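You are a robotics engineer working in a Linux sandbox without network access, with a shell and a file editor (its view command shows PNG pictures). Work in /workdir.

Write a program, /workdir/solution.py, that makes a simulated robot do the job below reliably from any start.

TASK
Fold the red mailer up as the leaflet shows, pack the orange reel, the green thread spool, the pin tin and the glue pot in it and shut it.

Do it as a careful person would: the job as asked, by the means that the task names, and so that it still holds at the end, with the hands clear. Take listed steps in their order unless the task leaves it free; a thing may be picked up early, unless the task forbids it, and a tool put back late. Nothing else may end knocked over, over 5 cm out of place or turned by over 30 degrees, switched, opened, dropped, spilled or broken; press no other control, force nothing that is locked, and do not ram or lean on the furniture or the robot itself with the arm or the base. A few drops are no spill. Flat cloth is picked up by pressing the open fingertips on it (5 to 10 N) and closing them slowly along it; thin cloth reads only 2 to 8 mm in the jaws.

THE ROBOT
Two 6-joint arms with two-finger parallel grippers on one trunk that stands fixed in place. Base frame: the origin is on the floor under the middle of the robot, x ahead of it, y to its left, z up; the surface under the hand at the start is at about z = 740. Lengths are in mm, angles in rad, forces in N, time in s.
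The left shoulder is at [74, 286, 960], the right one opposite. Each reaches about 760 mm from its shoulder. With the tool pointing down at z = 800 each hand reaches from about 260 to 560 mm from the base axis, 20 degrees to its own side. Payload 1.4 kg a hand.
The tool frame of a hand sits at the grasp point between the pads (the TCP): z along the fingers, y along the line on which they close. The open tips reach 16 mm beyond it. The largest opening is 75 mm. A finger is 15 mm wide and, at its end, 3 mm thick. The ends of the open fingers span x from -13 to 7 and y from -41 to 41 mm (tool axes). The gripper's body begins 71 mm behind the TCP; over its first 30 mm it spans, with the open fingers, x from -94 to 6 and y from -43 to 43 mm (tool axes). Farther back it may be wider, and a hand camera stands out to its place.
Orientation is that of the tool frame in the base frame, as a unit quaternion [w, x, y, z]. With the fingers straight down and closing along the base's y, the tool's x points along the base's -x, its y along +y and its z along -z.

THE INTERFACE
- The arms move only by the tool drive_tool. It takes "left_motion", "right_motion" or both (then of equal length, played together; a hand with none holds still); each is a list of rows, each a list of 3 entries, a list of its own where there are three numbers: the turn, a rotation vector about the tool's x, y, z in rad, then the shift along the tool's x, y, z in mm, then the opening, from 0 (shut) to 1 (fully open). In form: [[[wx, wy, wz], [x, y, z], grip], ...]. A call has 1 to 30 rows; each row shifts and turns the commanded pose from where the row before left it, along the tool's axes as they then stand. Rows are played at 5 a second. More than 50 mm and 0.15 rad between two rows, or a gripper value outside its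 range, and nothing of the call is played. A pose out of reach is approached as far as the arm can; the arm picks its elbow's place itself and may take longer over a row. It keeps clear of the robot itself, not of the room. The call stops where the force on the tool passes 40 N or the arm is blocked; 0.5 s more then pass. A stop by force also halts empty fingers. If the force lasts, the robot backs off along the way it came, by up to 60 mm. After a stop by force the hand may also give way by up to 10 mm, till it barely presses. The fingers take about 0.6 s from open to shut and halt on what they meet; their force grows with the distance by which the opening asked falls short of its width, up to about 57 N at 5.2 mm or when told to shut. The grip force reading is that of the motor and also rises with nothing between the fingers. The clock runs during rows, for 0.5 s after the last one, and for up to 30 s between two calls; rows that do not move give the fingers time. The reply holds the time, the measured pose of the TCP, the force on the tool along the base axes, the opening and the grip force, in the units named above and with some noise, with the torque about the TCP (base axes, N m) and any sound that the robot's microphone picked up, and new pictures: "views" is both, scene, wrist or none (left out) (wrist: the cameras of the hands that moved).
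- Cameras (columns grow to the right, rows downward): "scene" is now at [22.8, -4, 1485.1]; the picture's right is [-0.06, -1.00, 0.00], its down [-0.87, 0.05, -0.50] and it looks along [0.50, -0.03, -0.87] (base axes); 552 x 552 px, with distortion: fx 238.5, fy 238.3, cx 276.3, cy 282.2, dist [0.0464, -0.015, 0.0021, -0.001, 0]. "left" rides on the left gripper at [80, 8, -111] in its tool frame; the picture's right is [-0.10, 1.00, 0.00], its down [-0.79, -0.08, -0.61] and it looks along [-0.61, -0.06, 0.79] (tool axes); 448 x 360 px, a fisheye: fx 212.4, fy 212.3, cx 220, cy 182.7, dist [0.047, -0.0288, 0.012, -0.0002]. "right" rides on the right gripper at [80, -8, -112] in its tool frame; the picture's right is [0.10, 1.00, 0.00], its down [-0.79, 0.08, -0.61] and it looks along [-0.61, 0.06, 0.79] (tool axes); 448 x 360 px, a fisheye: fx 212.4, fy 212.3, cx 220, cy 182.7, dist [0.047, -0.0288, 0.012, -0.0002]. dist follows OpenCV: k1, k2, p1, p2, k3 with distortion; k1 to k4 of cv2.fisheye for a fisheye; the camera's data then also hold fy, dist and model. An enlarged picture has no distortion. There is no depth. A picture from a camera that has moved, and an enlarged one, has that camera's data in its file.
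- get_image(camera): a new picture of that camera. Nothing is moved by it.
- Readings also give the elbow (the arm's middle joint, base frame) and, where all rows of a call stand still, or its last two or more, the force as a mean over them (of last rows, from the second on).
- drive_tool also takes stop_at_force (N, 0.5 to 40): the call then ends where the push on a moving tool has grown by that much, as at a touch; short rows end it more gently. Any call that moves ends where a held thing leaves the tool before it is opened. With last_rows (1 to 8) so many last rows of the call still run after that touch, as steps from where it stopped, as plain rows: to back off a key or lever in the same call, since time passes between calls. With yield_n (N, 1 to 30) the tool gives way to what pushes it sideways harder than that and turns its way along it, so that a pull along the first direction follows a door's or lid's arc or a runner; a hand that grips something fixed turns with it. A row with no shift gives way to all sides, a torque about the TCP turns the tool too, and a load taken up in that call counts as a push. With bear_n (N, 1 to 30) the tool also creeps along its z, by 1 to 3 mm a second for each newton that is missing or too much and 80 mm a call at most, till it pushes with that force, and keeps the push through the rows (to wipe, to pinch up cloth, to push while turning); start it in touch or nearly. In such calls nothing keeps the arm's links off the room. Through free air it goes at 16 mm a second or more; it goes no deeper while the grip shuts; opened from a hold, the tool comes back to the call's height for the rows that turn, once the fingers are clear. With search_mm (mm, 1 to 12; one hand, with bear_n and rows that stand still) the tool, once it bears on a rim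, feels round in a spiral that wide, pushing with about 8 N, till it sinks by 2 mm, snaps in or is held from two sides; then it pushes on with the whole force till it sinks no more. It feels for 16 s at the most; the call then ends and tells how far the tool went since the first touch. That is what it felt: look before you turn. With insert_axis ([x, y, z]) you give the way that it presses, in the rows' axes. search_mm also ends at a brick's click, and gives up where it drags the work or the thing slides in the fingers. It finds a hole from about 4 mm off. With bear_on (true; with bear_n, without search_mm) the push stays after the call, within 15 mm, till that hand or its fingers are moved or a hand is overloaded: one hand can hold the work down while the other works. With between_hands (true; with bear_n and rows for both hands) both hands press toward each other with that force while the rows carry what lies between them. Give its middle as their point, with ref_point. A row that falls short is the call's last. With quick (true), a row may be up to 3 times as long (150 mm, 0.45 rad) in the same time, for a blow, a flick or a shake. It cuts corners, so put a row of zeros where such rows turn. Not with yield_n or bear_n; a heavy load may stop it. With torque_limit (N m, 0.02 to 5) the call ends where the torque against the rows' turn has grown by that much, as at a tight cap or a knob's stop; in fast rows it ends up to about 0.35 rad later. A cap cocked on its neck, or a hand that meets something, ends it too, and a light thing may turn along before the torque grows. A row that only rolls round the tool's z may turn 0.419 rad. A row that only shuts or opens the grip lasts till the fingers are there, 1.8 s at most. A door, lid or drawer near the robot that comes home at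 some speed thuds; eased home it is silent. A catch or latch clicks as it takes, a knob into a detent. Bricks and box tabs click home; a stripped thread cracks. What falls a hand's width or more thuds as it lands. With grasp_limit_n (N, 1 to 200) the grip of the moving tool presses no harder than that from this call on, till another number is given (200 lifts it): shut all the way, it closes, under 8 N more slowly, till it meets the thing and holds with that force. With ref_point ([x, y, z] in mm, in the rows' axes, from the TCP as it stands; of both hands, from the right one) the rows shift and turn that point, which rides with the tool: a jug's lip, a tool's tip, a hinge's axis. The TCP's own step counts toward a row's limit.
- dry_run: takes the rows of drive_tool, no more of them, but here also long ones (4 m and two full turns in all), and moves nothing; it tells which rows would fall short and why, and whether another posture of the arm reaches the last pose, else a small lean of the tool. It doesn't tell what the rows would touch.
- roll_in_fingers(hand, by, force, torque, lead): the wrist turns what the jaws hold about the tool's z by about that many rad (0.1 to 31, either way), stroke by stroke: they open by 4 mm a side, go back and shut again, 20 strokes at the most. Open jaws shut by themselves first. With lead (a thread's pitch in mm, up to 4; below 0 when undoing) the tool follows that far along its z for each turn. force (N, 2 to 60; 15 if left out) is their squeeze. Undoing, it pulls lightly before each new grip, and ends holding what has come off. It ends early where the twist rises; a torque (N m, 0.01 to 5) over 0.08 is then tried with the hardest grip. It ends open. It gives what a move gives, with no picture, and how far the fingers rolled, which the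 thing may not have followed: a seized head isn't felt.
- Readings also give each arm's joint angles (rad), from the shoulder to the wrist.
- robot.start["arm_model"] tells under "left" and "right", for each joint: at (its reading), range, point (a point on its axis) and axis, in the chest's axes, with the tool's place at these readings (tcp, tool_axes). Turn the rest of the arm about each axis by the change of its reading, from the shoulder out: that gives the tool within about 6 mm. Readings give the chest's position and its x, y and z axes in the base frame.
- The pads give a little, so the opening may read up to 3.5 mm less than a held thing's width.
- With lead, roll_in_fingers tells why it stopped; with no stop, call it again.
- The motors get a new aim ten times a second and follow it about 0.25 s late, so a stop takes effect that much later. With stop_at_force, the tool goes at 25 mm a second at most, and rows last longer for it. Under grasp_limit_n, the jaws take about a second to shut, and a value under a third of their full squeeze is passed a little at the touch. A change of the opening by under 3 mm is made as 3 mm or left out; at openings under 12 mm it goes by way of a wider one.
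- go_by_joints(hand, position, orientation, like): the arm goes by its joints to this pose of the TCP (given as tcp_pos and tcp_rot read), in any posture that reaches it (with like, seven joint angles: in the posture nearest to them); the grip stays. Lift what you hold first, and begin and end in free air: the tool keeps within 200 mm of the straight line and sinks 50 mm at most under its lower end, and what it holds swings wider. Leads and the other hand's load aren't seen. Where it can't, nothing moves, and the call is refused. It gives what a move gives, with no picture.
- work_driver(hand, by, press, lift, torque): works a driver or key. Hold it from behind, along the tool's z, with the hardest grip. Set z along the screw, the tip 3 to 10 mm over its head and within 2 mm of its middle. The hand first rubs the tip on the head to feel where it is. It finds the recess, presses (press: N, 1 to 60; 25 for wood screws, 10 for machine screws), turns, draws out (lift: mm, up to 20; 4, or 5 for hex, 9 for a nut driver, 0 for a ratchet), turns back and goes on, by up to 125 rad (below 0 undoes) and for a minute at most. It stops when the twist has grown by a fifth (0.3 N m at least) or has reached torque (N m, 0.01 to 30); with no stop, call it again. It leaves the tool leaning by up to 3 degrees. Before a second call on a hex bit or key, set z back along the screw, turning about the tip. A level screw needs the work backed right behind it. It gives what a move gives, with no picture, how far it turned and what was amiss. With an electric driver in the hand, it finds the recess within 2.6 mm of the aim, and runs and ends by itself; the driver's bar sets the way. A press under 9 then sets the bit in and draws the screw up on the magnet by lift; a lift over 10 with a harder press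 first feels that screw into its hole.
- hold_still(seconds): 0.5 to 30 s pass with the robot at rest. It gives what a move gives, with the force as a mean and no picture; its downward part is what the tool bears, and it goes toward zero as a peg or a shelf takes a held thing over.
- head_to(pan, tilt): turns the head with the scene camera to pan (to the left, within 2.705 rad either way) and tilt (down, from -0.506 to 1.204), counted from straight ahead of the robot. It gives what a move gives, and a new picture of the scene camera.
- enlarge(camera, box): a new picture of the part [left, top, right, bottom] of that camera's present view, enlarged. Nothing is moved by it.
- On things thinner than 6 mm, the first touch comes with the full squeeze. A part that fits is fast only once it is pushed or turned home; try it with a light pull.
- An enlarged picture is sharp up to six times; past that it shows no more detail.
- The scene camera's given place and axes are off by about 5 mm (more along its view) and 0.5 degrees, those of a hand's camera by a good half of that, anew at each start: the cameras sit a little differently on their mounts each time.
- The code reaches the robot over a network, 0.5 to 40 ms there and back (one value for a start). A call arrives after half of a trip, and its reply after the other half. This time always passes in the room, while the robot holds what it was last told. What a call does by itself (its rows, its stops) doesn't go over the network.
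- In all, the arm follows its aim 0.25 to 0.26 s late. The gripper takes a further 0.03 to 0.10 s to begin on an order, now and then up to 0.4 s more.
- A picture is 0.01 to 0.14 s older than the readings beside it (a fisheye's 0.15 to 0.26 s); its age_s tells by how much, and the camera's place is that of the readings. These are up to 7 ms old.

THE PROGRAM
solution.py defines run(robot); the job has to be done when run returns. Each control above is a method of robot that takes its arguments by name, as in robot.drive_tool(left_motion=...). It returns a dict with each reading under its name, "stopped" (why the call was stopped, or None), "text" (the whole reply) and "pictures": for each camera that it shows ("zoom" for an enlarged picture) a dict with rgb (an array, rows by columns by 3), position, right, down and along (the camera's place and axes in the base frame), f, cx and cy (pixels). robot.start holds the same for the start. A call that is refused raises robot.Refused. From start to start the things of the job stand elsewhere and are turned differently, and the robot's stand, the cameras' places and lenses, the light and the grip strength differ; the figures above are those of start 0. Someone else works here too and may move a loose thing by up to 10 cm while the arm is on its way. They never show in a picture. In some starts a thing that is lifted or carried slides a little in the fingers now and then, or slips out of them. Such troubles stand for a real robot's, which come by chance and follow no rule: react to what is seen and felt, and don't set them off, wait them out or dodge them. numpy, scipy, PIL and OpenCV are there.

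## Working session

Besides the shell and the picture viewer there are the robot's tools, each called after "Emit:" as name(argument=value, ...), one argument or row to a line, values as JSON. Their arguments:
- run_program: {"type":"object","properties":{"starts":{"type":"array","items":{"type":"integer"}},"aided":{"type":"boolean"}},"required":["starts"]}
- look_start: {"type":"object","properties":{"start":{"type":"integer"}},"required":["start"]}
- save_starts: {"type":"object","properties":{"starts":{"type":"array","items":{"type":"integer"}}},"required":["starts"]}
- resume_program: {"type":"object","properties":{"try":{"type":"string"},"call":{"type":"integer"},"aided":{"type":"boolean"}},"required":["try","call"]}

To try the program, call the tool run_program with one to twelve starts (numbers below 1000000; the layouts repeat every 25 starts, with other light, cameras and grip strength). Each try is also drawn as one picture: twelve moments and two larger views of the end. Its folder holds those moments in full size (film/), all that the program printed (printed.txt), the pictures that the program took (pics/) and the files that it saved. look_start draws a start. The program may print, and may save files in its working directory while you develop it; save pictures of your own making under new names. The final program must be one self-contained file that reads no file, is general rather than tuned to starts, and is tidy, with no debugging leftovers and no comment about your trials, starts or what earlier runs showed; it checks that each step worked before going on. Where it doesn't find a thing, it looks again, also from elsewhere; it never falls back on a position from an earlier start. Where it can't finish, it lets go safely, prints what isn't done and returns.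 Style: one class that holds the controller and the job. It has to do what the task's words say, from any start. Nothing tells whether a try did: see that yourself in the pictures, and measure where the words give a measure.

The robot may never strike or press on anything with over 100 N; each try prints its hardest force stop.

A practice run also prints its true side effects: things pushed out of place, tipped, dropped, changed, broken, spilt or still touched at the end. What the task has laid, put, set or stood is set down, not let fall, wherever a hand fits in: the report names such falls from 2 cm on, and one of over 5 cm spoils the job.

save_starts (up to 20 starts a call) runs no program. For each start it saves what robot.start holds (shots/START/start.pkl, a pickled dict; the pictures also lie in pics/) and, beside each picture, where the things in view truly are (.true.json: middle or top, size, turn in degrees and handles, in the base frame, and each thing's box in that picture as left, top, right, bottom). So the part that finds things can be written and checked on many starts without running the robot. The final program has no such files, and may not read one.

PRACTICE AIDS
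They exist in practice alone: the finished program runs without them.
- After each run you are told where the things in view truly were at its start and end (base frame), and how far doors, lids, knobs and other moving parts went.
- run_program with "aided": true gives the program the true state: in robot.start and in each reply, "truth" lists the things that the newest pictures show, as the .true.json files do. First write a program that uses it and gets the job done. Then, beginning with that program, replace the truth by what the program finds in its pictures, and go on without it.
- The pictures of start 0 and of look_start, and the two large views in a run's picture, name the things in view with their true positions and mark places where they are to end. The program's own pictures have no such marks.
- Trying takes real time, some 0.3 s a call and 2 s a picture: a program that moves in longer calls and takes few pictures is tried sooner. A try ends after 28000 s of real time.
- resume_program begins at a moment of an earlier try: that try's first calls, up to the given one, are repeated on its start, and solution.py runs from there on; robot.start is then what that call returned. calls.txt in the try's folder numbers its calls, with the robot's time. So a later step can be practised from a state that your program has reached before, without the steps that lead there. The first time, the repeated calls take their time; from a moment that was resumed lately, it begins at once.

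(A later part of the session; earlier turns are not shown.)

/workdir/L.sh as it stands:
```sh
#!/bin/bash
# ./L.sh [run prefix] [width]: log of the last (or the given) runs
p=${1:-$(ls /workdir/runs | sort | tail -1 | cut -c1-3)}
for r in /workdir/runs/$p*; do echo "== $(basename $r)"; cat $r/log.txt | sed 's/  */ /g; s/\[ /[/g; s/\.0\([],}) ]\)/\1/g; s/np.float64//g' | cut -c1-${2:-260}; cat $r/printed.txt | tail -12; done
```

```bash
cd /workdir && cat src/30_ctrl.py src/50_blank.py src/60_fold.py
```

```text
class MailerPacker:
    """Controller for the two soft arms, and the job itself."""

    def __init__(self, robot):
        self.robot = robot
        self.calls = 0  #DBG
        self.truth = {}  #DBG
        self.logfile = open('log.txt', 'w')  #DBG
        self.trace = []  #DBG
        self.arms = {hand: SimpleNamespace(model=arm_model(hand, np.zeros(18)), way=np.zeros(6))
                     for hand in HANDS}
        self.heard = ''
        self.read(robot.start)
        for hand, arm in self.arms.items():
            arm.command = arm.read
            self.take_over(hand)
        self.pose = None
        self.folds = dict(FLAT)
        self.head_error = np.zeros(6)
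        self.head = None

    # ---------------------------------------------------------------- talking to the robot

    def log(self, *words):  #DBG
        print(f'#{self.calls}', *words, file=self.logfile, flush=True)  #DBG

    def read(self, reply):
        self.reply = reply
        for hand, arm in self.arms.items():
            if hand + '_tcp_pos' in reply:
                w, x, y, z = reply[hand + '_tcp_rot']
                arm.read = np.array(reply[hand + '_tcp_pos']), Rotation.from_quat([x, y, z, w]).as_matrix()
                arm.q = np.delete(reply[hand + '_joint angles'], 2)
                arm.force = np.array(reply[hand + '_contact_force'])
                arm.width = reply[hand + '_opening']
        for t in reply.get('truth') or []: self.truth[t['name']] = t  #DBG
        extra = [l for l in reply['text'].split('\n') if l.strip() and not l.startswith(('left_', 'right_', 'chest', 'head pan', 'clock', 'left joints allow', 'right joints allow', 'stops so far'))]  #DBG
        if self.calls and (extra or reply.get('stopped')) and 'left_tcp_pos' in reply: self.log('!!', reply.get('stopped'), ' | '.join(extra)[:300])  #DBG
        return reply

    def call(self, name, **arguments):
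        self.calls += 1  #DBG
        return self.read(getattr(self.robot, name)(**arguments))

    def true_pose(self, hand):
        arm = self.arms[hand]
        return true_pose(hand, arm.model, arm.q, arm.way, torques(hand, arm.q)[0])

    def fingertip(self, hand, finger=0):
        tcp, tool = self.true_pose(hand)
        return tcp + tool @ [0, finger * self.arms[hand].width / 2, TIP]

    def take_over(self, hand):
        """Plan on from where the arm is read to be."""
        arm = self.arms[hand]
        arm.goal = stop(self.fingertip(hand), self.true_pose(hand)[1], arm.width if arm.width > 3 else 0)
        arm.turning_point = self.posture(hand, arm.goal)[0]

    # ---------------------------------------------------------------- moving

    def posture(self, hand, goal):
        """True joint angles at a goal, and by how much they keep within their ranges."""
        model = self.arms[hand].model
        return joints_for(hand, model.seat.T @ (tcp_of(goal) - model.shift), model.seat.T @ goal.tool)

    def command_for(self, hand, goal):
        """The pose to command so that the tool truly gets to the goal and pushes as the goal asks."""
        arm = self.arms[hand]
        q, margin = self.posture(hand, goal)
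        self.worst = min(getattr(self, 'worst', 1), margin)  #DBG
        moved = np.abs(q - arm.turning_point) > 0.002
        arm.way = np.where(moved, np.sign(q - arm.turning_point), arm.way)
        arm.turning_point = np.where(moved, q, arm.turning_point)
        weight, load = torques(hand, q, goal.push)
        lag = (BACKLASH + FRICTION + LOAD_FRICTION * np.abs(weight - load)) * arm.way
        q = q - arm.model.zero - DROOP + lag + load / STIFFNESS - FLEX * (weight - load)
        arm.asked = np.clip(q, JOINT_MIN + 0.01, JOINT_MAX - 0.01)
        return chain(hand, arm.asked)[:2]

    def play(self, paths, rest=1, **options):
        """Send each hand through its goals, one row a goal. Tells whether every row was played."""
        self.worst = 1  #DBG
        rows = {hand: [] for hand in paths}
        for goals in zip(*paths.values()):
            aims = {hand: self.command_for(hand, goal) for hand, goal in zip(paths, goals)}
            parts = 1 + int(max(max(np.linalg.norm(aim[0] - self.arms[hand].command[0]) / 49,
                                    np.linalg.norm(between(self.arms[hand].command[1], aim[1])) / 0.148)
                                for hand, aim in aims.items()))
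            for hand, goal in zip(paths, goals):
                arm = self.arms[hand]
                (place, tool), aim = arm.command, aims[hand]
                twist, shift = between(tool, aim[1]) / parts, (aim[0] - place) / parts
                for _ in range(parts):
                    rows[hand].append([twist.tolist(), (tool.T @ shift).tolist(), goal.opening / OPEN])
                    tool = tool @ turn(twist)
                arm.command, arm.goal = aim, goal
        if self.worst < 0: self.log('!! margin', list(paths), round(self.worst, 2))  #DBG
        for hand_rows in rows.values():
            hand_rows += [[[0.0] * 3, [0.0] * 3, hand_rows[-1][2]]] * rest
        for first in range(0, len(hand_rows), 30):
            reply = self.call('drive_tool', **{hand + '_motion': rows[hand][first:first + 30] for hand in rows},
                              **options)
            self.heard += reply['text']
            if reply['stopped']:
                for hand in paths:
                    self.arms[hand].command = self.arms[hand].read
                    self.take_over(hand)
                return False
        for hand in paths: a = self.arms[hand]; self.trace.append((self.calls, hand, a.asked, a.q, a.way, a.goal.push, a.force))  #DBG
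        return True

    def move(self, step=20.0, rest=1, **ways):
        """Move hands in straight lines through waypoints, in step with each other; step is in mm a row."""
        ways = {hand: [self.arms[hand].goal] + (way if isinstance(way, list) else [way])
                for hand, way in ways.items()}
        paths = {hand: [] for hand in ways}
        for index in range(1, max(map(len, ways.values()))):
            legs = {hand: (way[min(index - 1, len(way) - 1)], way[min(index, len(way) - 1)])
                    for hand, way in ways.items()}
            length = max(max(np.linalg.norm(blend(first, second, 0).point - second.point),
                             120 * np.linalg.norm(between(first.tool, second.tool)),
                             2.5 * np.linalg.norm(second.push - first.push),
                             0.5 * abs(second.opening - first.opening)) for first, second in legs.values())
            count = max(1, int(np.ceil(length / step)))
            for hand, leg in legs.items():
                paths[hand] += [blend(*leg, (row + 1) / count) for row in range(count)]
        return self.play(paths, rest)

    def swing(self, rest=1, **goals):
        """Move hands to goals along straight lines in joint space; for free air."""
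        ends = {hand: [self.posture(hand, goal)[0] for goal in (self.arms[hand].goal, goals[hand])] for hand in goals}
        count = 1 + int(max(np.abs((last - first) * [13, 13, 13, 9, 9, 8]).max() for first, last in ends.values()))
        paths = {hand: [] for hand in goals}
        for hand, (first, last) in ends.items():
            model = self.arms[hand].model
            for row in range(1, count):
                tcp, tool = chain(hand, first + (last - first) * row / count)[:2]
                paths[hand].append(stop(model.seat @ (tcp + TIP * tool[:, 2]) + model.shift, model.seat @ tool,
                                        goals[hand].opening))
            paths[hand].append(goals[hand])
        return self.play(paths, rest)

    def anchor(self, hand):
        """Tie the reckoned command to the robot's own again; for free air."""
        arm = self.arms[hand]
        arm.command = self.command_for(hand, arm.goal)
        x, y, z, w = Rotation.from_matrix(arm.command[1]).as_quat().tolist()
        self.call('go_by_joints', hand=hand, position=arm.command[0].tolist(), orientation=[w, x, y, z])

    def parked(self, hand):
        return stop([290, 520 * SIDE[hand], TABLE + 210], pointing(45 * SIDE[hand], 0))

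    # ---------------------------------------------------------------- placing the hands

    def boxed(self, point, heading, tilt, roll, opening=0.0, push=(0, 0, 0), finger=0):
        """A waypoint given in the box frame."""
        return stop(self.at(point), pointing(self.pose[2] + heading, tilt, roll), opening,
                    spin(self.pose[2]) @ push, finger)

    def reaching(self, hand, point, least_tilt, **options):
        """A waypoint with the hand leaning away from its shoulder, no more than its reach calls for."""
        heading = np.degrees(np.arctan2(point[1] - 300 * SIDE[hand], point[0] - 60))
        for tilt in range(least_tilt, 54, 2):
            goal = stop(point, pointing(heading, tilt), **options)
            if self.posture(hand, goal)[1] > 0.1:
                break
        return goal

    @staticmethod
    def altered(goal, shift=(0, 0, 0), **changes):
        return stop(**{**vars(goal), 'point': goal.point + shift, 'push': (0, 0, 0), **changes})

    def land(self, over=110, **goals):
        """Bring hands down on their goals from above, gently, and let them push as the goals ask."""
        self.swing(rest=0, **{hand: self.altered(goal, (0, 0, over)) for hand, goal in goals.items()})
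        self.move(15, rest=0, **{hand: self.altered(goal, (0, 0, 12)) for hand, goal in goals.items()})
        self.move(4, **{hand: [self.altered(goal), goal] for hand, goal in goals.items()})

    def rise(self, *hands, by=110):
        """Ease off and lift hands straight up."""
        self.move(10, rest=0, **{hand: self.altered(self.arms[hand].goal, (0, 0, 6)) for hand in hands})
        self.move(22, rest=0, **{hand: self.altered(self.arms[hand].goal, (0, 0, by)) for hand in hands})

    def stand_back(self, *hands):
        self.swing(**{hand: self.parked(hand) for hand in hands or HANDS})

    def where(self, hand, tag=''):  #DBG
        a = self.arms[hand]; B = spin(self.pose[2]).T; p = self.fingertip(hand, a.goal.finger)  #DBG
        self.log(tag, hand[0], B @ (p - self.at([0, 0, 0])), 'e', B @ (p - a.goal.point), 'F', B @ a.force, 'w', a.width)  #DBG

    def checkpoint(self, name):  #DBG
        state = {k: v for k, v in vars(self).items() if k not in ('robot', 'logfile', 'view', 'reply', 'trace')}  #DBG
        state['head'] = SimpleNamespace(**{**vars(self.head), 'rgb': np.zeros((len(self.head.rgb), 1, 1), 'u1')})  #DBG
        pickle.dump(state, open(f'ck_{name}.pkl', 'wb')); self.log('== checkpoint', name)  #DBG

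    def restore(self):  #DBG
        import base64, zlib  #DBG
        vars(self).update(pickle.loads(zlib.decompress(base64.b64decode(STATE)))); self.read(self.robot.start)  #DBG

    def peek(self, tag=''):  #DBG
        self.close_up(np.vstack(corners(self.pose, self.folds)), 10); self.log(tag, self.told())  #DBG

    # ---------------------------------------------------------------- sliding the flat blank

    def slide_blank(self, target):
        """Slide and turn the flat blank to a pose, in strokes, under a fingertip of each hand."""
        spots = np.array([(x, y, CARD) for x in range(-195, 196, 15) for y in range(-90, 256, 15)
                          if (abs(x) < 75 or 100 < abs(x) < 125 and y < 100 or abs(x) > 100 and abs(y) < 35)])
        for _ in range(9):
            wanted = np.r_[target[:2] - self.pose[:2], wrap(target[2] - self.pose[2])]
            if np.abs(wanted / [14, 20, 5]).max() < 1:
                return True
            stroke = wanted / np.ceil(np.abs(wanted / [150, 150, 65]).max())
            shares = np.linspace(0, 1, 7)
            tracks = np.array([spots @ axes.T + origin for axes, origin in
                               (panel_frames(self.pose + share * stroke, FLAT)['floor'] for share in shares)])
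            costs = [np.abs(tracks[..., :2] - [410, 110 * SIDE[hand]]).max(0) @ [1, 1]
                     + 1000 * (tracks[..., 0].min(0) < self.table_edge + 20) for hand in HANDS]
            apart = (tracks[:, :, None, 1] - tracks[:, None, :, 1]).min(0)
            chosen = np.unravel_index(np.argmin(costs[0][:, None] + costs[1] + 1000 * (apart < 170)), apart.shape)
            ways = {}
            for hand, spot in zip(HANDS, chosen):
                track = tracks[:, spot]
                drags = np.gradient(track, axis=0)
                drags *= 5.5 / (np.linalg.norm(drags, axis=1, keepdims=True) + 0.3)
                ways[hand] = [self.reaching(hand, point, 20, opening=0, push=drag + [0, 0, -7])
                              for point, drag in zip(track, drags)]
            self.land(**{hand: self.altered(way[0], push=(0, 0, -7)) for hand, way in ways.items()})
            self.move(8, **ways)
            for _ in range(2):
                lags = {hand: (way[-1].point - self.fingertip(hand)) * [1, 1, 0] for hand, way in ways.items()}
                if max(map(np.linalg.norm, lags.values())) > 6:
                    self.move(4, **{hand: self.altered(self.arms[hand].goal, 0.8 * lag, push=ways[hand][-1].push)
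                                    for hand, lag in lags.items()})
            self.pose = self.pose + stroke
            self.rise(*HANDS)
            self.stand_back()
            if not (self.survey() or self.find_blank()):
                return False
        return False

    # ---------------------------------------------------------------- folding

    def beside(self, hand, out, up, tilt, opening=0.0, finger=0, inward=0.0, lift=0.0, ahead=0.0, roll=90, veer=0):
        """A waypoint in line with the box's edges: out toward the hand's own side, and ahead, of the box's middle.

        The hand leans inward, turned forward by veer. With roll 90 its fingers are one behind the other,
        the outer one being finger 1; with roll 0 they are side by side.
        """
        side, axes = SIDE[hand], spin((self.pose[2] + 45) % 90 - 45)
        return stop(self.at([0, 0, 0]) + axes @ [ahead, side * out, up],
                    axes @ pointing(side * (veer - 90), tilt, -side * roll), opening,
                    axes @ [0, -side * inward, lift], side * finger)

    def on_arc(self, hand, hinge, angle, radius, tilt, squeeze=0.0, drive=0.0, **options):
        """A waypoint on an arc round a hinge (out, up), pushing toward the hinge (squeeze) and along the arc (drive)."""
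        cos, sin = np.cos(np.radians(angle)), np.sin(np.radians(angle))
        return self.beside(hand, hinge[0] + radius * cos, hinge[1] + radius * sin, tilt,
                           inward=squeeze * cos + drive * sin, lift=drive * cos - squeeze * sin, **options)

    def pry(self, hand, hinge, length, holder, ahead=0.0):
        """Lift a flat panel by the friction of a finger on its edge, while the other hand holds the card down."""
        def goal(angle, radius, tilt, squeeze, drive):
            return self.on_arc(hand, (hinge, 0), angle, radius, tilt, squeeze, drive, opening=24, finger=1, ahead=ahead)

        self.land(**{hand: goal(0, length + 9, 15, 0, -1.5), OTHER[hand]: holder})
        self.where(hand, 'landed'); self.where(OTHER[hand], 'hold')  #DBG
        self.move(3, **{hand: [goal(0, length, 15, 5, -1.5), goal(0, length, 15, 9, -1)]})
        self.where(hand, 'pushed')  #DBG
        self.move(3, **{hand: [goal(3, length, 15, 9, 2), goal(20, length, 15, 7, 3.5), goal(40, length, 20, 4, 3),
                               goal(55, length - 4, 25, 2, 3)]})
        self.where(hand, 'pried'); self.peek()  #DBG
        return goal

    def fold_front(self, hand):
        holder = self.beside(OTHER[hand], 35, CARD, 45, lift=-18, ahead=-30)
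        goal = self.pry(hand, 56.5, 58.5, holder, -30)
        self.move(5, **{hand: [goal(angle, 46, 25, 0, 3.5) for angle in (75, 100, 125, 145, 158)]})
        self.where(hand, 'over'); self.peek()  #DBG
        self.move(10, rest=0, **{hand: [goal(130, 50, 25, 0, 1), goal(100, 52, 25, 0, 0), goal(70, 56, 25, 0, 0)]})
        self.rise(*HANDS)
        self.stand_back()
        self.folds['front'] = 90
        self.survey('front')

    def fold_back(self, hand):
        other = OTHER[hand]
        goal = self.pry(hand, 225.2, 52.8, self.beside(other, -170, CARD, 45, lift=-18))
        self.move(5, **{hand: goal(65, 44, 30, 0, 3)})
        self.where(hand, 'flap'); self.peek()  #DBG
        self.move(10, rest=0, **{hand: [goal(45, 52, 30, 0, 0), goal(25, 70, 30, 0, 0)]})
        self.rise(*HANDS)
        self.stand_back()
        self.folds['flap'] = 30
        self.survey('flap', 'front')
        self.checkpoint('flap')  #DBG

    def raise_back(self, hand):
        other = OTHER[hand]

        def goal(angle, radius, tilt, drive):
            return self.on_arc(hand, (56.5, 0), angle, radius, tilt, 0, drive)

        self.land(**{hand: goal(2, 235, 54, 0), other: self.beside(other, -5, CARD, 32, lift=-18)})
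        for way in ([goal(2, 200, 54, 0), goal(10, 200, 54, 1), goal(20, 198, 54, 1.3)],
                    [goal(35, 185, 54, 1.3), goal(50, 165, 54, 1.3)],
                    [goal(70, 140, 52, 1.5), goal(85, 110, 50, 2)],
                    [goal(98, 80, 48, 2.5), goal(108, 65, 45, 3)]):
            self.move(6, **{hand: way})
            self.where(hand, 'raise'); self.peek()  #DBG
        self.move(10, rest=0, **{other: self.altered(self.arms[other].goal, (0, 0, 5))})
        self.move(15, **{other: [self.beside(other, 40, 75, 32), self.beside(other, 160, 130, 32)]})
        for way in ([goal(125, 55, 40, 3.5), goal(140, 50, 35, 4)], [goal(157, 48, 30, 5)]):
            self.move(4, **{hand: way})
            self.where(hand, 'over'); self.peek()  #DBG
        self.move(8, rest=0, **{hand: [goal(130, 52, 40, 1), goal(100, 54, 48, 0), goal(70, 58, 48, 0),
                                       goal(50, 130, 45, 0)]})
        self.stand_back()
        self.folds['back'] = 90
        self.survey('back', 'lid', 'flap', 'front')
```

```bash
cd /workdir && cat src/20_vis.py src/40_see.py ex/d1.py off.py mont.py
```

```text
def camera(picture):
    """A picture with its camera as the robot gives it."""
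    left, _, right = np.linalg.svd(np.column_stack([picture['right'], picture['down'], picture['along']]))
    return SimpleNamespace(rgb=picture['rgb'], place=np.array(picture['position'], float), axes=left @ right,
                           focal=np.array([picture['f'], picture.get('fy', picture['f'])]),
                           centre=np.array([picture['cx'], picture['cy']]),
                           dist=picture.get('dist'), fisheye=picture.get('model') == 'fisheye')


def placed(view, place, axes):
    return SimpleNamespace(**{**vars(view), 'place': place, 'axes': axes})


def nudged(view, change):
    """The view with its camera shifted (mm) and turned (rad) along the base axes."""
    return placed(view, view.place + change[:3], turn(change[3:]) @ view.axes)


def project(view, points):
    local = (np.asarray(points, float) - view.place) @ view.axes
    if view.fisheye:
        radius = np.linalg.norm(local[..., :2], axis=-1, keepdims=True) + 1e-9
        angle = np.minimum(np.arctan2(radius, local[..., 2:]), 1.6)
        flat = local[..., :2] / radius * angle * np.polyval([*view.dist[::-1], 1], angle ** 2)
    else:
        flat = local[..., :2] / np.maximum(local[..., 2:], 1)
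        if view.dist is not None:
            k1, k2, p1, p2, k3 = view.dist
            square = (flat ** 2).sum(-1, keepdims=True)
            flat = flat * (np.polyval([k3, k2, k1, 1], square) + 2 * flat @ [[p2], [p1]]) + square * [p2, p1]
    return view.centre + view.focal * flat


def ray(view, pixels):
    """Directions in the base frame in which the pixels look."""
    flat = (np.asarray(pixels, float) - view.centre) / view.focal
    if view.fisheye:
        radius = angle = np.linalg.norm(flat, axis=-1, keepdims=True) + 1e-9
        for _ in range(6):
            angle = radius / np.polyval([*view.dist[::-1], 1], angle ** 2)
        return np.concatenate([flat / radius * np.sin(angle), np.cos(angle)], -1) @ view.axes.T
    for _ in range(1 if view.dist is None else 6):
        way = np.concatenate([flat, np.ones_like(flat[..., :1])], -1) @ view.axes.T
        flat = flat - (project(view, view.place + 100 * way) - pixels) / view.focal
    return way


def on_level(view, pixels, height):
    """The points at this height over the table that the pixels show."""
    way = ray(view, pixels)
    return view.place + way * (TABLE + height - view.place[2]) / np.minimum(way[..., 2:], -1e-6)


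def sample(image, pixels):
    return cv2.remap(image, pixels[..., 0].astype('f4'), pixels[..., 1].astype('f4'), cv2.INTER_LINEAR)


def colours(view):
    """Warmth (log red/green), yellowness (log green/blue) and lightness of each pixel, less those of the table."""
    red, green, blue = np.log(cv2.GaussianBlur(view.rgb.astype('f4'), (0, 0), 0.7) + 2).transpose(2, 0, 1)
    tones = np.dstack([red - green, green - blue, green])
    table = (tones[..., 0] < 0.42) & (tones[..., 1] > 0.17) & (tones[..., 1] < 0.55) & (green > 3.5)
    tones -= np.median(tones[table], 0) if table.sum() > 500 else np.array([0.13, 0.32, 4.8], 'f4')
    view.tones = tones
    view.card = tones[..., 0] - 0.5 * tones[..., 1] > 0.4
    view.bare = ~view.card & (tones[..., 1] > -0.13) & (tones[..., 2] > -0.9)
    return view


def card_outline(spacing=5.0):
    """Points along the edges of every panel, on both faces, each with a second point a little further along."""
    edges = {}
    for name, (_, _, outline) in PANELS.items():
        pairs = []
        for first, second in zip(outline, np.roll(outline, -1, 0)):
            length = np.linalg.norm(second - first)
            way = (second - first) / length
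            for distance in np.linspace(3, length - 3, int(length / spacing)) if length > 12 else []:
                pairs += [[[*(first + (distance + ahead) * way), z] for ahead in (0, 1)] for z in (0, CARD)]
        edges[name] = np.array(pairs)
    return edges


EDGES = card_outline()


def edge_points(pose, folds):
    return np.vstack([EDGES[name] @ axes.T + origin for name, (axes, origin) in panel_frames(pose, folds).items()])


def corners(pose, folds, heights=(0, CARD)):
    """The corners of each panel's faces in the base frame."""
    return [np.insert(PANELS[name][2], 2, z, 1) @ axes.T + origin
            for name, (axes, origin) in panel_frames(pose, folds).items() for z in heights]


def silhouette(view, pose, folds, scale=1.0):
    """The mailer as it would show in the view, drawn at the given scale."""
    mask = np.zeros([int(size * scale) for size in view.rgb.shape[:2]], 'u1')
    faces = corners(pose, folds)
    if view.fisheye:
        faces = [np.linspace(face, np.roll(face, -1, 0), 6, False, axis=1).reshape(-1, 3) for face in faces]
    pixels = np.round(8 * (scale * (project(view, np.vstack(faces)) + 0.5) - 0.5)).astype('i4')
    for face in np.split(pixels, np.cumsum([len(face) for face in faces])[:-1]):
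        cv2.fillPoly(mask, [face], 1, shift=3)
    return mask


def rim_points(view, pose, folds):
    """Which edge points lie on the silhouette's rim; their pixels and outward normals."""
    pairs = project(view, edge_points(pose, folds))
    pixels, along = pairs[:, 0], pairs[:, 1] - pairs[:, 0]
    normals = along[:, ::-1] * [1, -1] / (np.linalg.norm(along, axis=1, keepdims=True) + 1e-9)
    mask = silhouette(view, pose, folds).astype('f4')
    cover = sample(mask, pixels[:, None] + np.array([[-6], [-2.5], [2.5], [6]]) * normals[:, None])
    behind, ahead = cover[:, :2].mean(1), cover[:, 2:].mean(1)
    normals *= np.sign(behind - ahead)[:, None]
    twin = np.arange(len(pixels)) ^ 1
    chosen = (np.abs(behind - ahead) > 0.95) & (((pixels - pixels[twin]) * normals).sum(1) >= 0)
    return chosen, pixels[chosen], normals[chosen]


def find_edges(view, pixels, normals, reach):
    """Where card turns to bare table along these normals, and along which of them it does."""
    steps = np.arange(-reach - 4, reach + 4.01, 0.5)
    lines = pixels[:, None] + steps[None, :, None] * normals[:, None]
    card, bare = sample(view.card.astype('f4'), lines), sample(view.bare.astype('f4'), lines)
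    light = sample(np.exp(view.tones[..., 2]), lines)
    rise = np.maximum(light[:, 5:-3] - light[:, 3:-5], 0)
    score = rise * (card[:, :-8] > 0.5) * (bare[:, 8:] > 0.5) * np.exp(-0.5 * (steps[4:-4] / reach) ** 2)
    weight = rise ** 2 * (np.abs(np.arange(rise.shape[1]) - score.argmax(1)[:, None]) <= 3) + 1e-9
    return pixels + (weight @ steps[4:-4] / weight.sum(1))[:, None] * normals, score.max(1) > 0


def fit_rim(scene_of, spread, reaches):
    """Changes, each about its spread at most, that lay the mailer's rim on the picture's.

    scene_of(changes) gives the view, the pose and the folds. Also tells how many rim points fit, and their share.
    """
    change = np.zeros(len(spread))
    for reach in reaches:
        view, pose, folds = scene_of(change)
        chosen, pixels, normals = rim_points(view, pose, folds)
        if len(pixels) == 0:
            return change, 0, 0.0
        edges, found = find_edges(view, pixels, normals, reach)

        def misfit(trial):
            view, pose, folds = scene_of(trial)
            offsets = (project(view, edge_points(pose, folds)[chosen, 0]) - edges) * normals
            return np.r_[offsets[found].sum(1), trial / spread]

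        result = least_squares(misfit, change, loss='soft_l1', f_scale=max(0.5, reach / 8), x_scale=spread,
                               max_nfev=8)
        change = result.x
    close = (np.abs(result.fun[:-len(spread)]) < 1.5).sum()
    return change, close, close / max(found.sum(), 1)


def find_apex(view, guess):
    """The top of the dark fingertip near a pixel of an enlarged hand picture."""
    left, top = np.maximum(guess.astype(int) - 45, 0)
    patch = cv2.GaussianBlur(view.rgb[top:top + 100, left:left + 90, 0].astype('f4'), (0, 0), 0.8)
    dark, light = np.percentile(patch[-15:], 10), np.median(patch[:40])
    _, labels, stats, _ = cv2.connectedComponentsWithStats((patch < (dark + light) / 2).astype('u1'))
    if light < 1.4 * dark or len(stats) < 2:
        return None
    rows, columns = np.nonzero(labels == 1 + stats[1:, cv2.CC_STAT_AREA].argmax())
    return np.array([left + columns[rows <= rows.min() + 3].mean(), top + rows.min()]) if rows.min() > 2 else None


    # ---------------------------------------------------------------- seeing

    def at(self, point):
        """A point of the box frame in the base frame."""
        return spin(self.pose[2]) @ point + [self.pose[0], self.pose[1], TABLE]

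    def overview(self):
        self.head = camera(self.call('get_image', camera='scene')['pictures']['scene'])
        return colours(nudged(self.head, self.head_error))

    def close_up(self, points, margin=20):
        """An enlarged picture from the head that takes in these points."""
        pixels = project(nudged(self.head, self.head_error), points)
        half = min(np.ptp(pixels, axis=0).max() / 2 + margin, 270)
        middle = np.clip((pixels.min(0) + pixels.max(0)) / 2, half, len(self.head.rgb) - half)
        box = [int(value) for value in (*(middle - half), *(middle + half))]
        picture = self.call('enlarge', camera='scene', box=box)['pictures']['zoom']
        return colours(nudged(camera(picture), self.head_error))

    def find_blank(self):
        """Find the flat blank anywhere on the table."""
        view = self.overview()
        grid = np.stack(np.meshgrid(np.arange(60, 900, 4.0), np.arange(-700, 700, 4.0), [TABLE + CARD]), -1)[:, :, 0]
        card = (sample(view.card.astype('f4'), project(view, grid)) > 0.5).astype('u1')
        _, labels, stats, _ = cv2.connectedComponentsWithStats(card)
        if stats[1:, cv2.CC_STAT_AREA].max(initial=0) < 3000:
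            return False
        middle = grid[labels == 1 + stats[1:, cv2.CC_STAT_AREA].argmax()].mean(0)
        poses = [np.r_[(middle - spin(yaw) @ [0, 57, 0])[:2], yaw] for yaw in range(-180, 180, 3)]
        self.pose = max(poses, key=lambda pose: (silhouette(view, pose, FLAT) * (view.card - 0.5)).sum())
        self.survey()
        return self.align_head()

    def align_head(self):
        """Correct the head camera so that its last picture shows the flat blank where it is known to lie."""
        change, count, share = fit_rim(lambda trial: (nudged(self.view, trial), self.pose, FLAT),
                                       np.array([8, 8, 8, 0.01, 0.01, 0.01]), (20, 10, 6, 4, 3))
        self.head_error = self.head_error + change
        self.log('head', self.head_error[:3], np.degrees(self.head_error[3:]), count, round(share, 2))  #DBG
        return count > 120 and share > 0.85

    def survey(self, *loose, view=None):
        """Look where the mailer is now and how far the named panels are folded. Tells whether that fits well."""
        view = view or self.close_up(np.vstack(corners(self.pose, self.folds)), 30)
        evidence = cv2.resize(view.card.astype('f4') - view.bare, None, fx=0.25, fy=0.25, interpolation=cv2.INTER_AREA)

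        def state(change):
            folds = {**self.folds, **{name: self.folds[name] + part for name, part in zip(loose, change[3:])}}
            return self.pose + change[:3], folds

        def overlap(change):
            return (silhouette(view, *state(change), 0.25) * evidence).sum() - 0.02 * np.abs(change).sum()

        rough = np.zeros(3 + len(loose))
        for size in (1.0, 1.0, 0.4, 0.4, 0.15):
            for index in range(len(rough)):
                steps = np.arange(-5, 6) * size * (10, 10, 5, 18)[min(index, 3)]
                rough = max((rough + step * np.eye(len(rough))[index] for step in steps), key=overlap)
        spread = np.array([10, 10, 5] + [8] * len(loose), float)
        fine, count, share = fit_rim(lambda change: (view, *state(rough + change)), spread, (10, 6, 4, 3))
        self.pose, self.folds = state(rough + fine)
        self.pose[2] = wrap(self.pose[2])
        self.view = view
        self.log('survey', self.pose, {k: round(float(self.folds[k])) for k in loose}, count, round(share, 2), self.told(loose))  #DBG
        return count > 60 and share > 0.7

    def told(self, names=()):  #DBG
        m = self.truth.get('red mailer')  #DBG
        return '' if not m else f"| true {m['centre'][:2]} {m['yaw']} t{m['tilt']} " + ' '.join(f"{''.join(w[0] + ('' if w[0] not in 'fl' else w[1]) for w in t['name'].split()[2:])}={t['now']:.0f}" for t in self.reply.get('truth') or [] if 'now' in t and abs(t['now']) > 1.5)  #DBG

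    # ---------------------------------------------------------------- calibrating

    def viewpoint(self, hand, place, heading, tilt):
        """A goal at this place and lean, rolled so that the hand's camera sees the blank."""
        def merit(goal):
            sight = self.at([0, 50, 0]) - goal.point - goal.tool @ [80, 0, -127]
            return goal.tool @ [-0.45, 0, 0.89] @ sight / np.linalg.norm(sight) - 9 * (self.posture(hand, goal)[1] < 0.2)

        return max((stop(place, pointing(heading, tilt, roll)) for roll in range(-180, 180, 10)), key=merit)

    def hand_view(self, hand, picture=None):
        """A picture from a hand, with its camera where it truly is."""
        arm = self.arms[hand]
        view = on_hand(camera(picture or self.call('get_image', camera=hand)['pictures'][hand]), arm.read, arm.model)
        tcp, tool = self.true_pose(hand)
        return colours(placed(view, tcp + tool @ view.place, tool @ view.axes))

    def sight_fingertips(self, hand):
        """The rays along which the hand's camera sees its open fingertips, in the tool frame as it is given."""
        picture = self.call('enlarge', camera=hand, box=[140, 110, 300, 240])['pictures']['zoom']
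        view = on_hand(camera(picture), self.arms[hand].read, arm_model(hand, np.zeros(18)))
        apexes = [find_apex(view, project(view, APEX * [1, finger, 1])) for finger in (1, -1)]
        if all(apex is not None for apex in apexes):
            return view.place, ray(view, apexes) / np.linalg.norm(ray(view, apexes), axis=1, keepdims=True)

    def sight_blank(self, hand):
        """Where the hand's camera is, going by the blank in its picture."""
        arm = self.arms[hand]
        picture = self.call('get_image', camera=hand)['pictures'][hand]
        view = self.hand_view(hand, picture)
        change, count, share = fit_rim(lambda trial: (nudged(view, trial), self.pose, FLAT),
                                       np.array([15, 15, 15, 0.1, 0.1, 0.1]), (36, 26, 16, 10, 6, 4, 3))
        if share < 0.95 or count < 120: self.log('sight', hand, change[:3], np.degrees(change[3:]), count, round(share, 2))  #DBG
        if count > 80 and share > 0.85:
            seen = nudged(view, change)
            return SimpleNamespace(q=arm.q, way=arm.way, weight=torques(hand, arm.q)[0], read=arm.read,
                                   given=camera(picture), place=seen.place, axes=seen.axes)

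    def fit_arms(self, sights, tips):
        """Fit both arms, their cameras' mounts and the blank's pose to what the hands have seen."""
        spread = np.r_[ARM_SPREAD, ARM_SPREAD, 8, 8, 0.7]
        pivot = self.at([0, 0, 0])

        def misfit(figures):
            parts, blank = [figures / spread], spin(figures[38])
            for hand, own in zip(HANDS, np.split(figures[:36], 2)):
                model = arm_model(hand, own)
                for place, rays in tips[hand]:
                    offsets = APEX * [[1, 1, 1], [1, -1, 1]] - place - model.mount_shift
                    parts.append(np.cross(offsets, rays @ model.mount_turn.T).ravel() / 0.25)
                for sight in sights[hand]:
                    tcp, tool = true_pose(hand, model, sight.q, sight.way, sight.weight)
                    mount = on_hand(sight.given, sight.read, model)
                    seen_tool = blank @ sight.axes @ mount.axes.T
                    seen_tcp = pivot + blank @ (sight.place - pivot) + [*figures[36:38], 0] - seen_tool @ mount.place
                    parts += [seen_tcp - tcp, 200 * between(tool, seen_tool)]
            return np.concatenate(parts)

        result = least_squares(misfit, np.zeros(39), loss='soft_l1', f_scale=2, x_scale=spread, max_nfev=12)
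        for hand, own in zip(HANDS, np.split(result.x[:36], 2)):
            self.arms[hand].model = arm_model(hand, own)
            self.take_over(hand)
        self.figures = result.x  #DBG
        return result.x[36:], np.sqrt(np.mean(result.fun[39:] ** 2))

    def calibrate(self):
        """Learn the errors of both arms and of all cameras from pictures of the flat blank."""
        sights, tips = {hand: [] for hand in HANDS}, {hand: [] for hand in HANDS}
        for hand in HANDS:
            side = SIDE[hand]
            for index, (x, y, z, heading, tilt) in enumerate(VIEWPOINTS):
                place = [x, side * y + 0.5 * self.pose[1], TABLE + z]
                self.swing(rest=2, **{hand: self.viewpoint(hand, place, side * heading, tilt)})
                sights[hand] += filter(None, [self.sight_blank(hand)])
                if len(tips[hand]) < 2:
                    tips[hand] += filter(None, [self.sight_fingertips(hand)])
                if index in (0, 2) and sights[hand]:
                    self.fit_arms(sights, tips)
            self.swing(**{hand: self.parked(hand)})
        if min(map(len, sights.values())) < 5 or not all(tips.values()):
            return False
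        before = self.pose
        if not self.survey() or np.abs(self.pose - before).max() > 1.5:
            return False
        correction, error = self.fit_arms(sights, tips)
        self.pose = before + correction
        for k in (0, 18): self.log('arm', np.degrees(self.figures[k:k + 6]), self.figures[k + 6:k + 9], np.degrees(self.figures[k + 9:k + 12]), self.figures[k + 12:k + 15])  #DBG
        self.log('calibrated', self.pose, 'error', round(error, 2))  #DBG
        return self.align_head() and error < 2

def run(robot):
    j=MailerPacker(robot); j.table_edge=300
    j.call('head_to',pan=0,tilt=1.0)
    j.stand_back()
    for h in HANDS: j.anchor(h)
    j.log(j.find_blank()); j.log(j.calibrate())
    j.log(j.slide_blank(np.array([400,30,180.]))); j.checkpoint('B')
    j.fold_front('left'); j.checkpoint('front')
    j.fold_back('right')
    j.raise_back('right'); j.checkpoint('back')
import glob
exec(''.join(open(f).read() for f in sorted(glob.glob('/workdir/src/*.py')) if '99_' not in f))
import sys,glob,os
from PIL import Image,ImageDraw
# usage: mont.py run pattern[,pattern] cols size
run=sorted(glob.glob('/workdir/runs/*'))[-1] if sys.argv[1]=='last' else sorted(glob.glob('/workdir/runs/'+sys.argv[1]+'*'))[-1]
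fs=sorted(sum([glob.glob(run+'/pics/'+p+'.png')+glob.glob(run+'/'+p+'.png') for p in sys.argv[2].split(',')],[]))
cols=int(sys.argv[3]); S=int(sys.argv[4])
if len(sys.argv)>5: fs=eval('fs['+sys.argv[5]+']')
ims=[Image.open(f).convert('RGB') for f in fs]
H=max(int(m.size[1]*S/m.size[0]) for m in ims)
W=Image.new('RGB',(S*cols,H*((len(fs)+cols-1)//cols)))
for i,(f,m) in enumerate(zip(fs,ims)):
    m=m.resize((S,int(m.size[1]*S/m.size[0])),Image.LANCZOS).point(lambda v:int(255*(v/255)**0.7))
    ImageDraw.Draw(m).text((3,3),os.path.basename(f)[:-4],fill=(0,255,255))
    W.paste(m,((i%cols)*S,(i//cols)*H))
W.save('/workdir/pics/m1.png'); print(run,len(fs),W.size)
```

```bash
cd /workdir && ./L.sh 017 | tail -40; ls runs/017_start24 runs/017_start24/pics | head -70
```

```text
#45 calibrated [441.3 -42. -74.7] error 0.71
#45 head [-4.4 2.3 9.1] [-0.4 -0.1 0.1] 270 1.0
#45 True
#55 survey [421.8 -15. -120. ] {} 268 1 | true [422, -14] -120 t0 
#65 survey [386. 24.9 -168.4] {} 242 1 | true [386, 25] -168 t0 
#73 survey [391.5 26.4 -176.1] {} 239 1 | true [391, 27] -176 t0 
#73 True
#73 == checkpoint B
#76 landed l [31.4 -124.7 1.7] e [1.4 -0.7 1.7] F [-1.8 -0.8 8.7] w 23.7
#76 hold r [33.8 34. 0.9] e [3.8 -1. -2.1] F [4.1 1.9 19.1] w 0.0
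#77 pushed l [31.3 -113.2 2.4] e [1.3 1.8 2.4] F [4.6 -12.3 5.1] w 24.3
#78 pried l [26.8 -70.7 51. ] e [-3.2 17.1 6.4] F [-6.1 1.7 -1.6] w 23.7
#79 | true [392, 27] -176 t0 
#80 over l [32.3 -16.5 11.7] e [2.3 -2.7 -5.5] F [4.8 -4.2 2.1] w 23.7
#81 | true [392, 28] -176 t0 
#86 survey [392.6 26.9 -176.2] {'front': 2} 241 1 | true [392, 27] -176 t0 
#86 == checkpoint front
#89 landed r [1.1 285.3 0.8] e [1.1 -1.7 0.8] F [-1.7 1.4 7. ] w 24.3
#89 hold l [6.2 170. 0.4] e [6.2 0. -2.6] F [1.9 -2.3 19.4] w 0.0
#90 pushed r [1.2 278. 1.2] e [1.2 0. 1.2] F [-7.5 11.1 -2.1] w 25.3
#91 pried r [1.7 236.5 45.4] e [1.7 -16.7 5.4] F [-1.5 -0.5 -3.1] w 24.3
#92 | true [393, 26] -176 t0 
#93 flap r [-1.2 229.1 48.5] e [-1.2 -14.7 8.7] F [7.5 -2.3 1.5] w 24.3
#94 | true [393, 26] -176 t0 
#99 survey [392.2 26.8 -176.3] {'flap': 2, 'front': 2} 239 1 | true [392, 27] -176 t0 
#99 == checkpoint flap
#103 raise r [-0.1 239.4 74. ] e [-0.1 -3.1 6.2] F [-6.6 3. -3.7] w 0.0
#104 | true [392, 26] -176 t0 
#105 raise r [2.3 158.2 133.5] e [2.3 -4.4 7.1] F [-6.8 2.9 -1.3] w 0.0
#106 | true [392, 26] -176 t0 
#107 raise r [2. 59.5 116.5] e [2. -6.6 6.9] F [-0.3 1.4 2.8] w 0.0
#108 | true [392, 26] -176 t0 
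#109 raise r [1.5 27.9 65.1] e [1.5 -8.5 3.3] F [5.2 2.1 2.3] w 0.0
#110 | true [392, 26] -176 t0 
#113 over r [3.2 12.7 28.1] e [3.2 -5.5 -4. ] F [7.6 3.2 1.8] w 0.0
#114 | true [392, 26] -176 t0 
#115 over r [4. 12.7 9.8] e [4. 0.4 -8.9] F [5.5 3.2 1.6] w 0.0
#116 | true [392, 26] -176 t0 
#119 survey [391.9 26. -176.4] {'back': 2, 'lid': -2, 'flap': 0, 'front': 2} 238 1 | true [392, 26] -176 t0 
#119 == checkpoint back
runs/017_start24:
calls.txt
ck_B.pkl
ck_back.pkl
ck_flap.pkl
ck_front.pkl
film
film.png
log.txt
pics
printed.txt
solution.py

runs/017_start24/pics:
000_left.json
000_left.png
000_right.json
000_right.png
000_scene.json
000_scene.png
001_scene.json
001_scene.png
005_scene.json
005_scene.png
006_zoom.json
006_zoom.png
008_left.json
008_left.png
009_zoom.json
009_zoom.png
012_left.json
012_left.png
013_zoom.json
013_zoom.png
016_left.json
016_left.png
018_left.json
018_left.png
021_left.json
021_left.png
023_left.json
023_left.png
026_left.json
026_left.png
028_left.json
028_left.png
032_right.json
032_right.png
033_zoom.json
033_zoom.png
036_right.json
036_right.png
037_zoom.json
037_zoom.png
039_right.json
039_right.png
042_right.json
042_right.png
044_right.json
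044_right.png
047_right.json
047_right.png
049_right.json
049_right.png
052_right.json
052_right.png
054_zoom.json
054_zoom.png
067_zoom.json
067_zoom.png
```

View /workdir/start0/pics/000_scene.png

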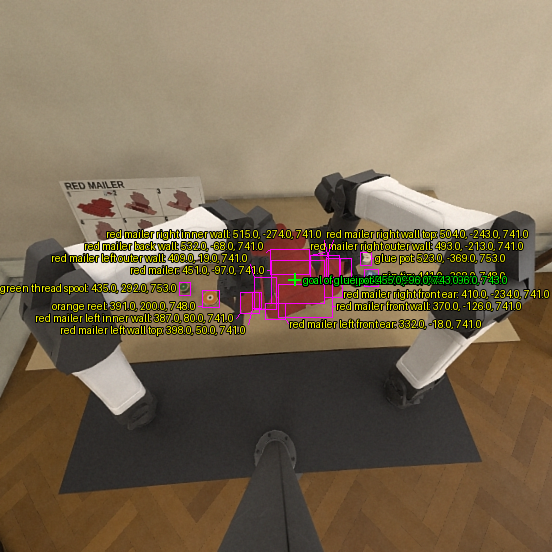

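```bash
cd /workdir && python3 mont.py 017 '07?_zoom,09[24]_zoom' 3 500; ls dev; cat dev/e8.py | head -90
```

```text
a2.py
a3.py
a4.py
cal.pkl
cal2.pkl
e1.py
e2.py
e3.py
e4.py
e5.py
e6.py
e7.py
e8.py
kin.py
lib.py
rect.py
vis.py
def run(robot):
    d=Dev(robot); d.setbox(); P=d.pose
    d.call('head_to',pan=0,tilt=1.0)
    w=75; ref=(0,w/2,16); tilt=15
    L=lambda x,z,F=(0,0,0),w=75:P((x,0,z),0,tilt,-90,w,(0,w/2,16),F)
    H=lambda z,F=(0,0,0):P((60,0,z),180,30,90,0,F=F)
    d.mv(right=H(80),left=L(-240,60))
    d.mv(right=H(14),left=L(-227,12),speed=15)
    d.mv(right=[H(3),H(3,(0,0,-14))],left=L(-227,0),speed=4);d.sb('right');d.sb('left',ref=ref)
    arc=lambda a,r=122:(-93-r*np.cos(np.radians(a)),r*np.sin(np.radians(a)))
    def stp(*a,speed=4):
        d.mv(left=list(a),speed=speed,views='wrist');d.sb('left',ref=(0,d.w['left']/2,16));d.angles()
    stp(L(-217,0,(4,0,-1)),L(-217,0,(7,0,-1)),L(-217,4,(6,0,0)),L(*arc(5),(6,0,0)),L(*arc(15),(6,0,0)),speed=3)
    stp(L(-200,38,(5,0,0)),L(-185,42,(4,0,0)),L(-165,45,(3,0,0)),L(-155,45,(1,0,0)))
    stp(L(-135,40,(0,0,0)))
    stp(L(-120,28,(0,0,-1)))
    stp(L(-112,15,(0,0,-2)))
    stp(L(-110,8,(0,0,-5)))
    stp(L(-110,8,(0,0,-12)))
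    d.see((-100,0,30),40)
    d.mv(left=[L(-125,40),L(-190,80)],speed=8);d.see((-100,0,30),40,'released')
    tilt=0
    d.mv(left=[L(-193,90),L(-193,40)],speed=8)
    stp(L(-157,40,(0,0,0),0),L(-157,40,(0,0,0),0),L(-157,40,(0,0,0),0),speed=10)
    for a in (15,30,50,70,90):
        x,z=arc(a,63); stp(L(x,z+40,(0,0,1),0))
    d.see((-100,0,30),40)
    stp(L(x-20,z+40,(0,0,0),40),speed=10)
    d.mv(left=[L(x-20,z+100,(0,0,0),40),L(-240,200)],speed=10);d.see((-100,0,30),40,'released')
    d.call('head_to',pan=0,tilt=-0.4)Traceback (most recent call last):
  File "/workdir/mont.py", line 9, in <module>
    H=max(int(m.size[1]*S/m.size[0]) for m in ims)
ValueError: max() iterable argument is empty
```

View /workdir/pics/m1.png

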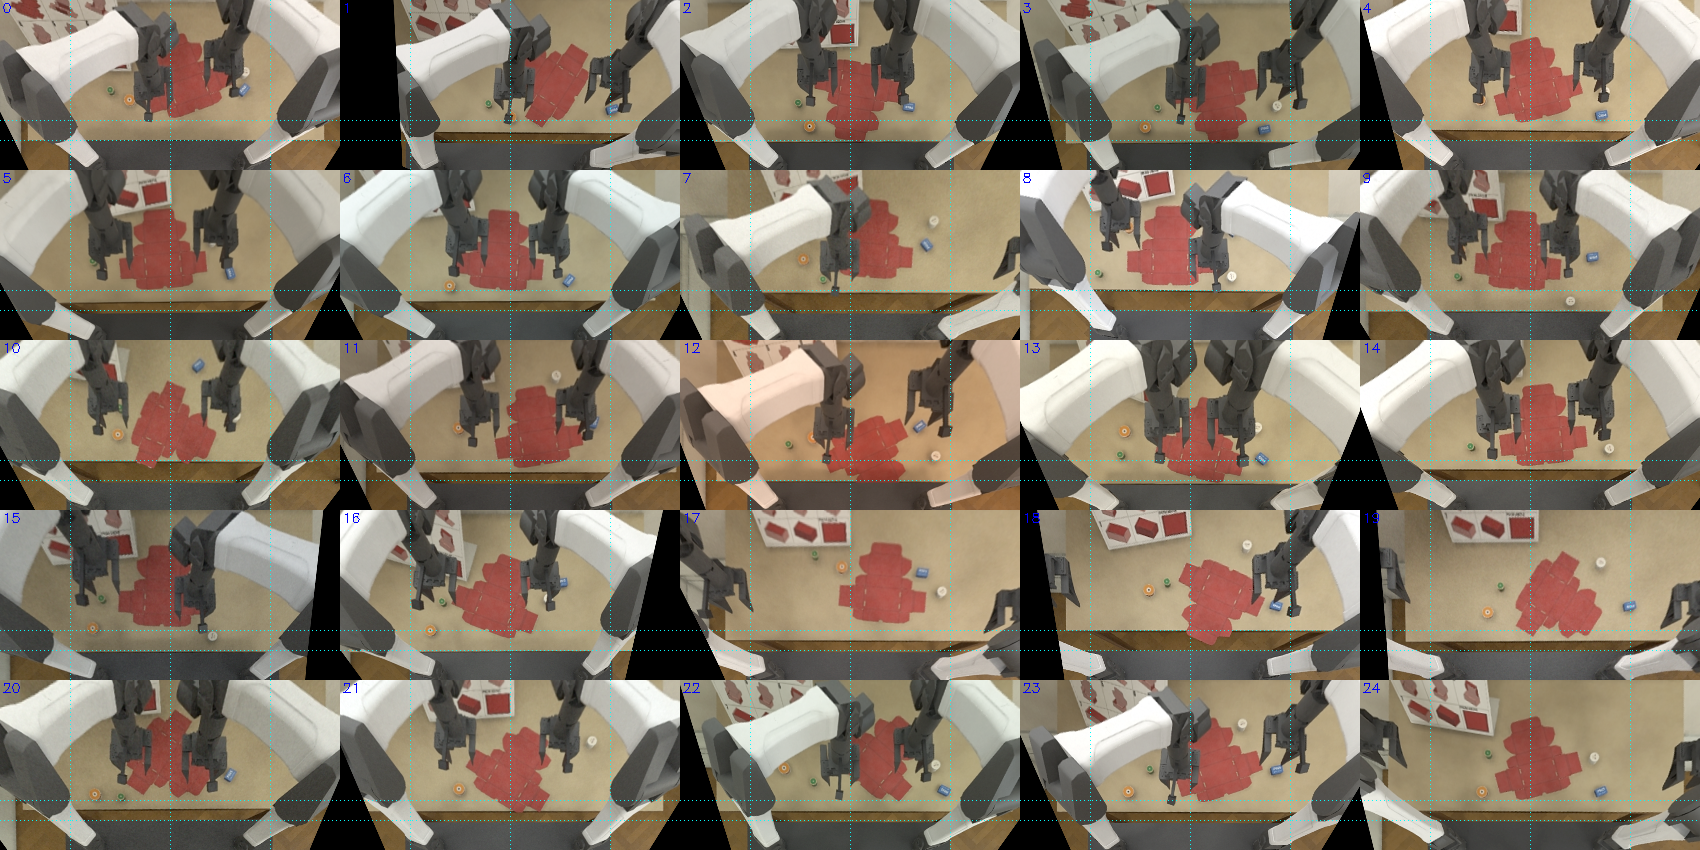

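```bash
cd /workdir && ls runs/017_start24/pics/*zoom.png | xargs -n1 basename | tr '\n' ' '; sed -n 70,82p runs/017_start24/calls.txt | cut -c1-200; python3 mont.py 017 '*_zoom' 3 500 '7:13'
```

```text
006_zoom.png 009_zoom.png 013_zoom.png 033_zoom.png 037_zoom.png 054_zoom.png 067_zoom.png 080_zoom.png 090_zoom.png 098_zoom.png 101_zoom.png 107_zoom.png 114_zoom.png 116_zoom.png 122_zoom.png 128_zoom.png 131_zoom.png 133_zoom.png 135_zoom.png 140_zoom.png 142_zoom.png 146_zoom.png 70 130.9 s drive_tool
71 132.5 s drive_tool
72 136.6 s drive_tool
73 136.6 s enlarge
74 140.9 s drive_tool
75 142.8 s drive_tool
76 146.5 s drive_tool
77 149.0 s drive_tool
78 154.2 s drive_tool
79 154.2 s enlarge
80 158.8 s drive_tool
81 158.8 s enlarge
82 161.1 s drive_tool
/workdir/runs/017_start24 6 (1500, 1000)
```

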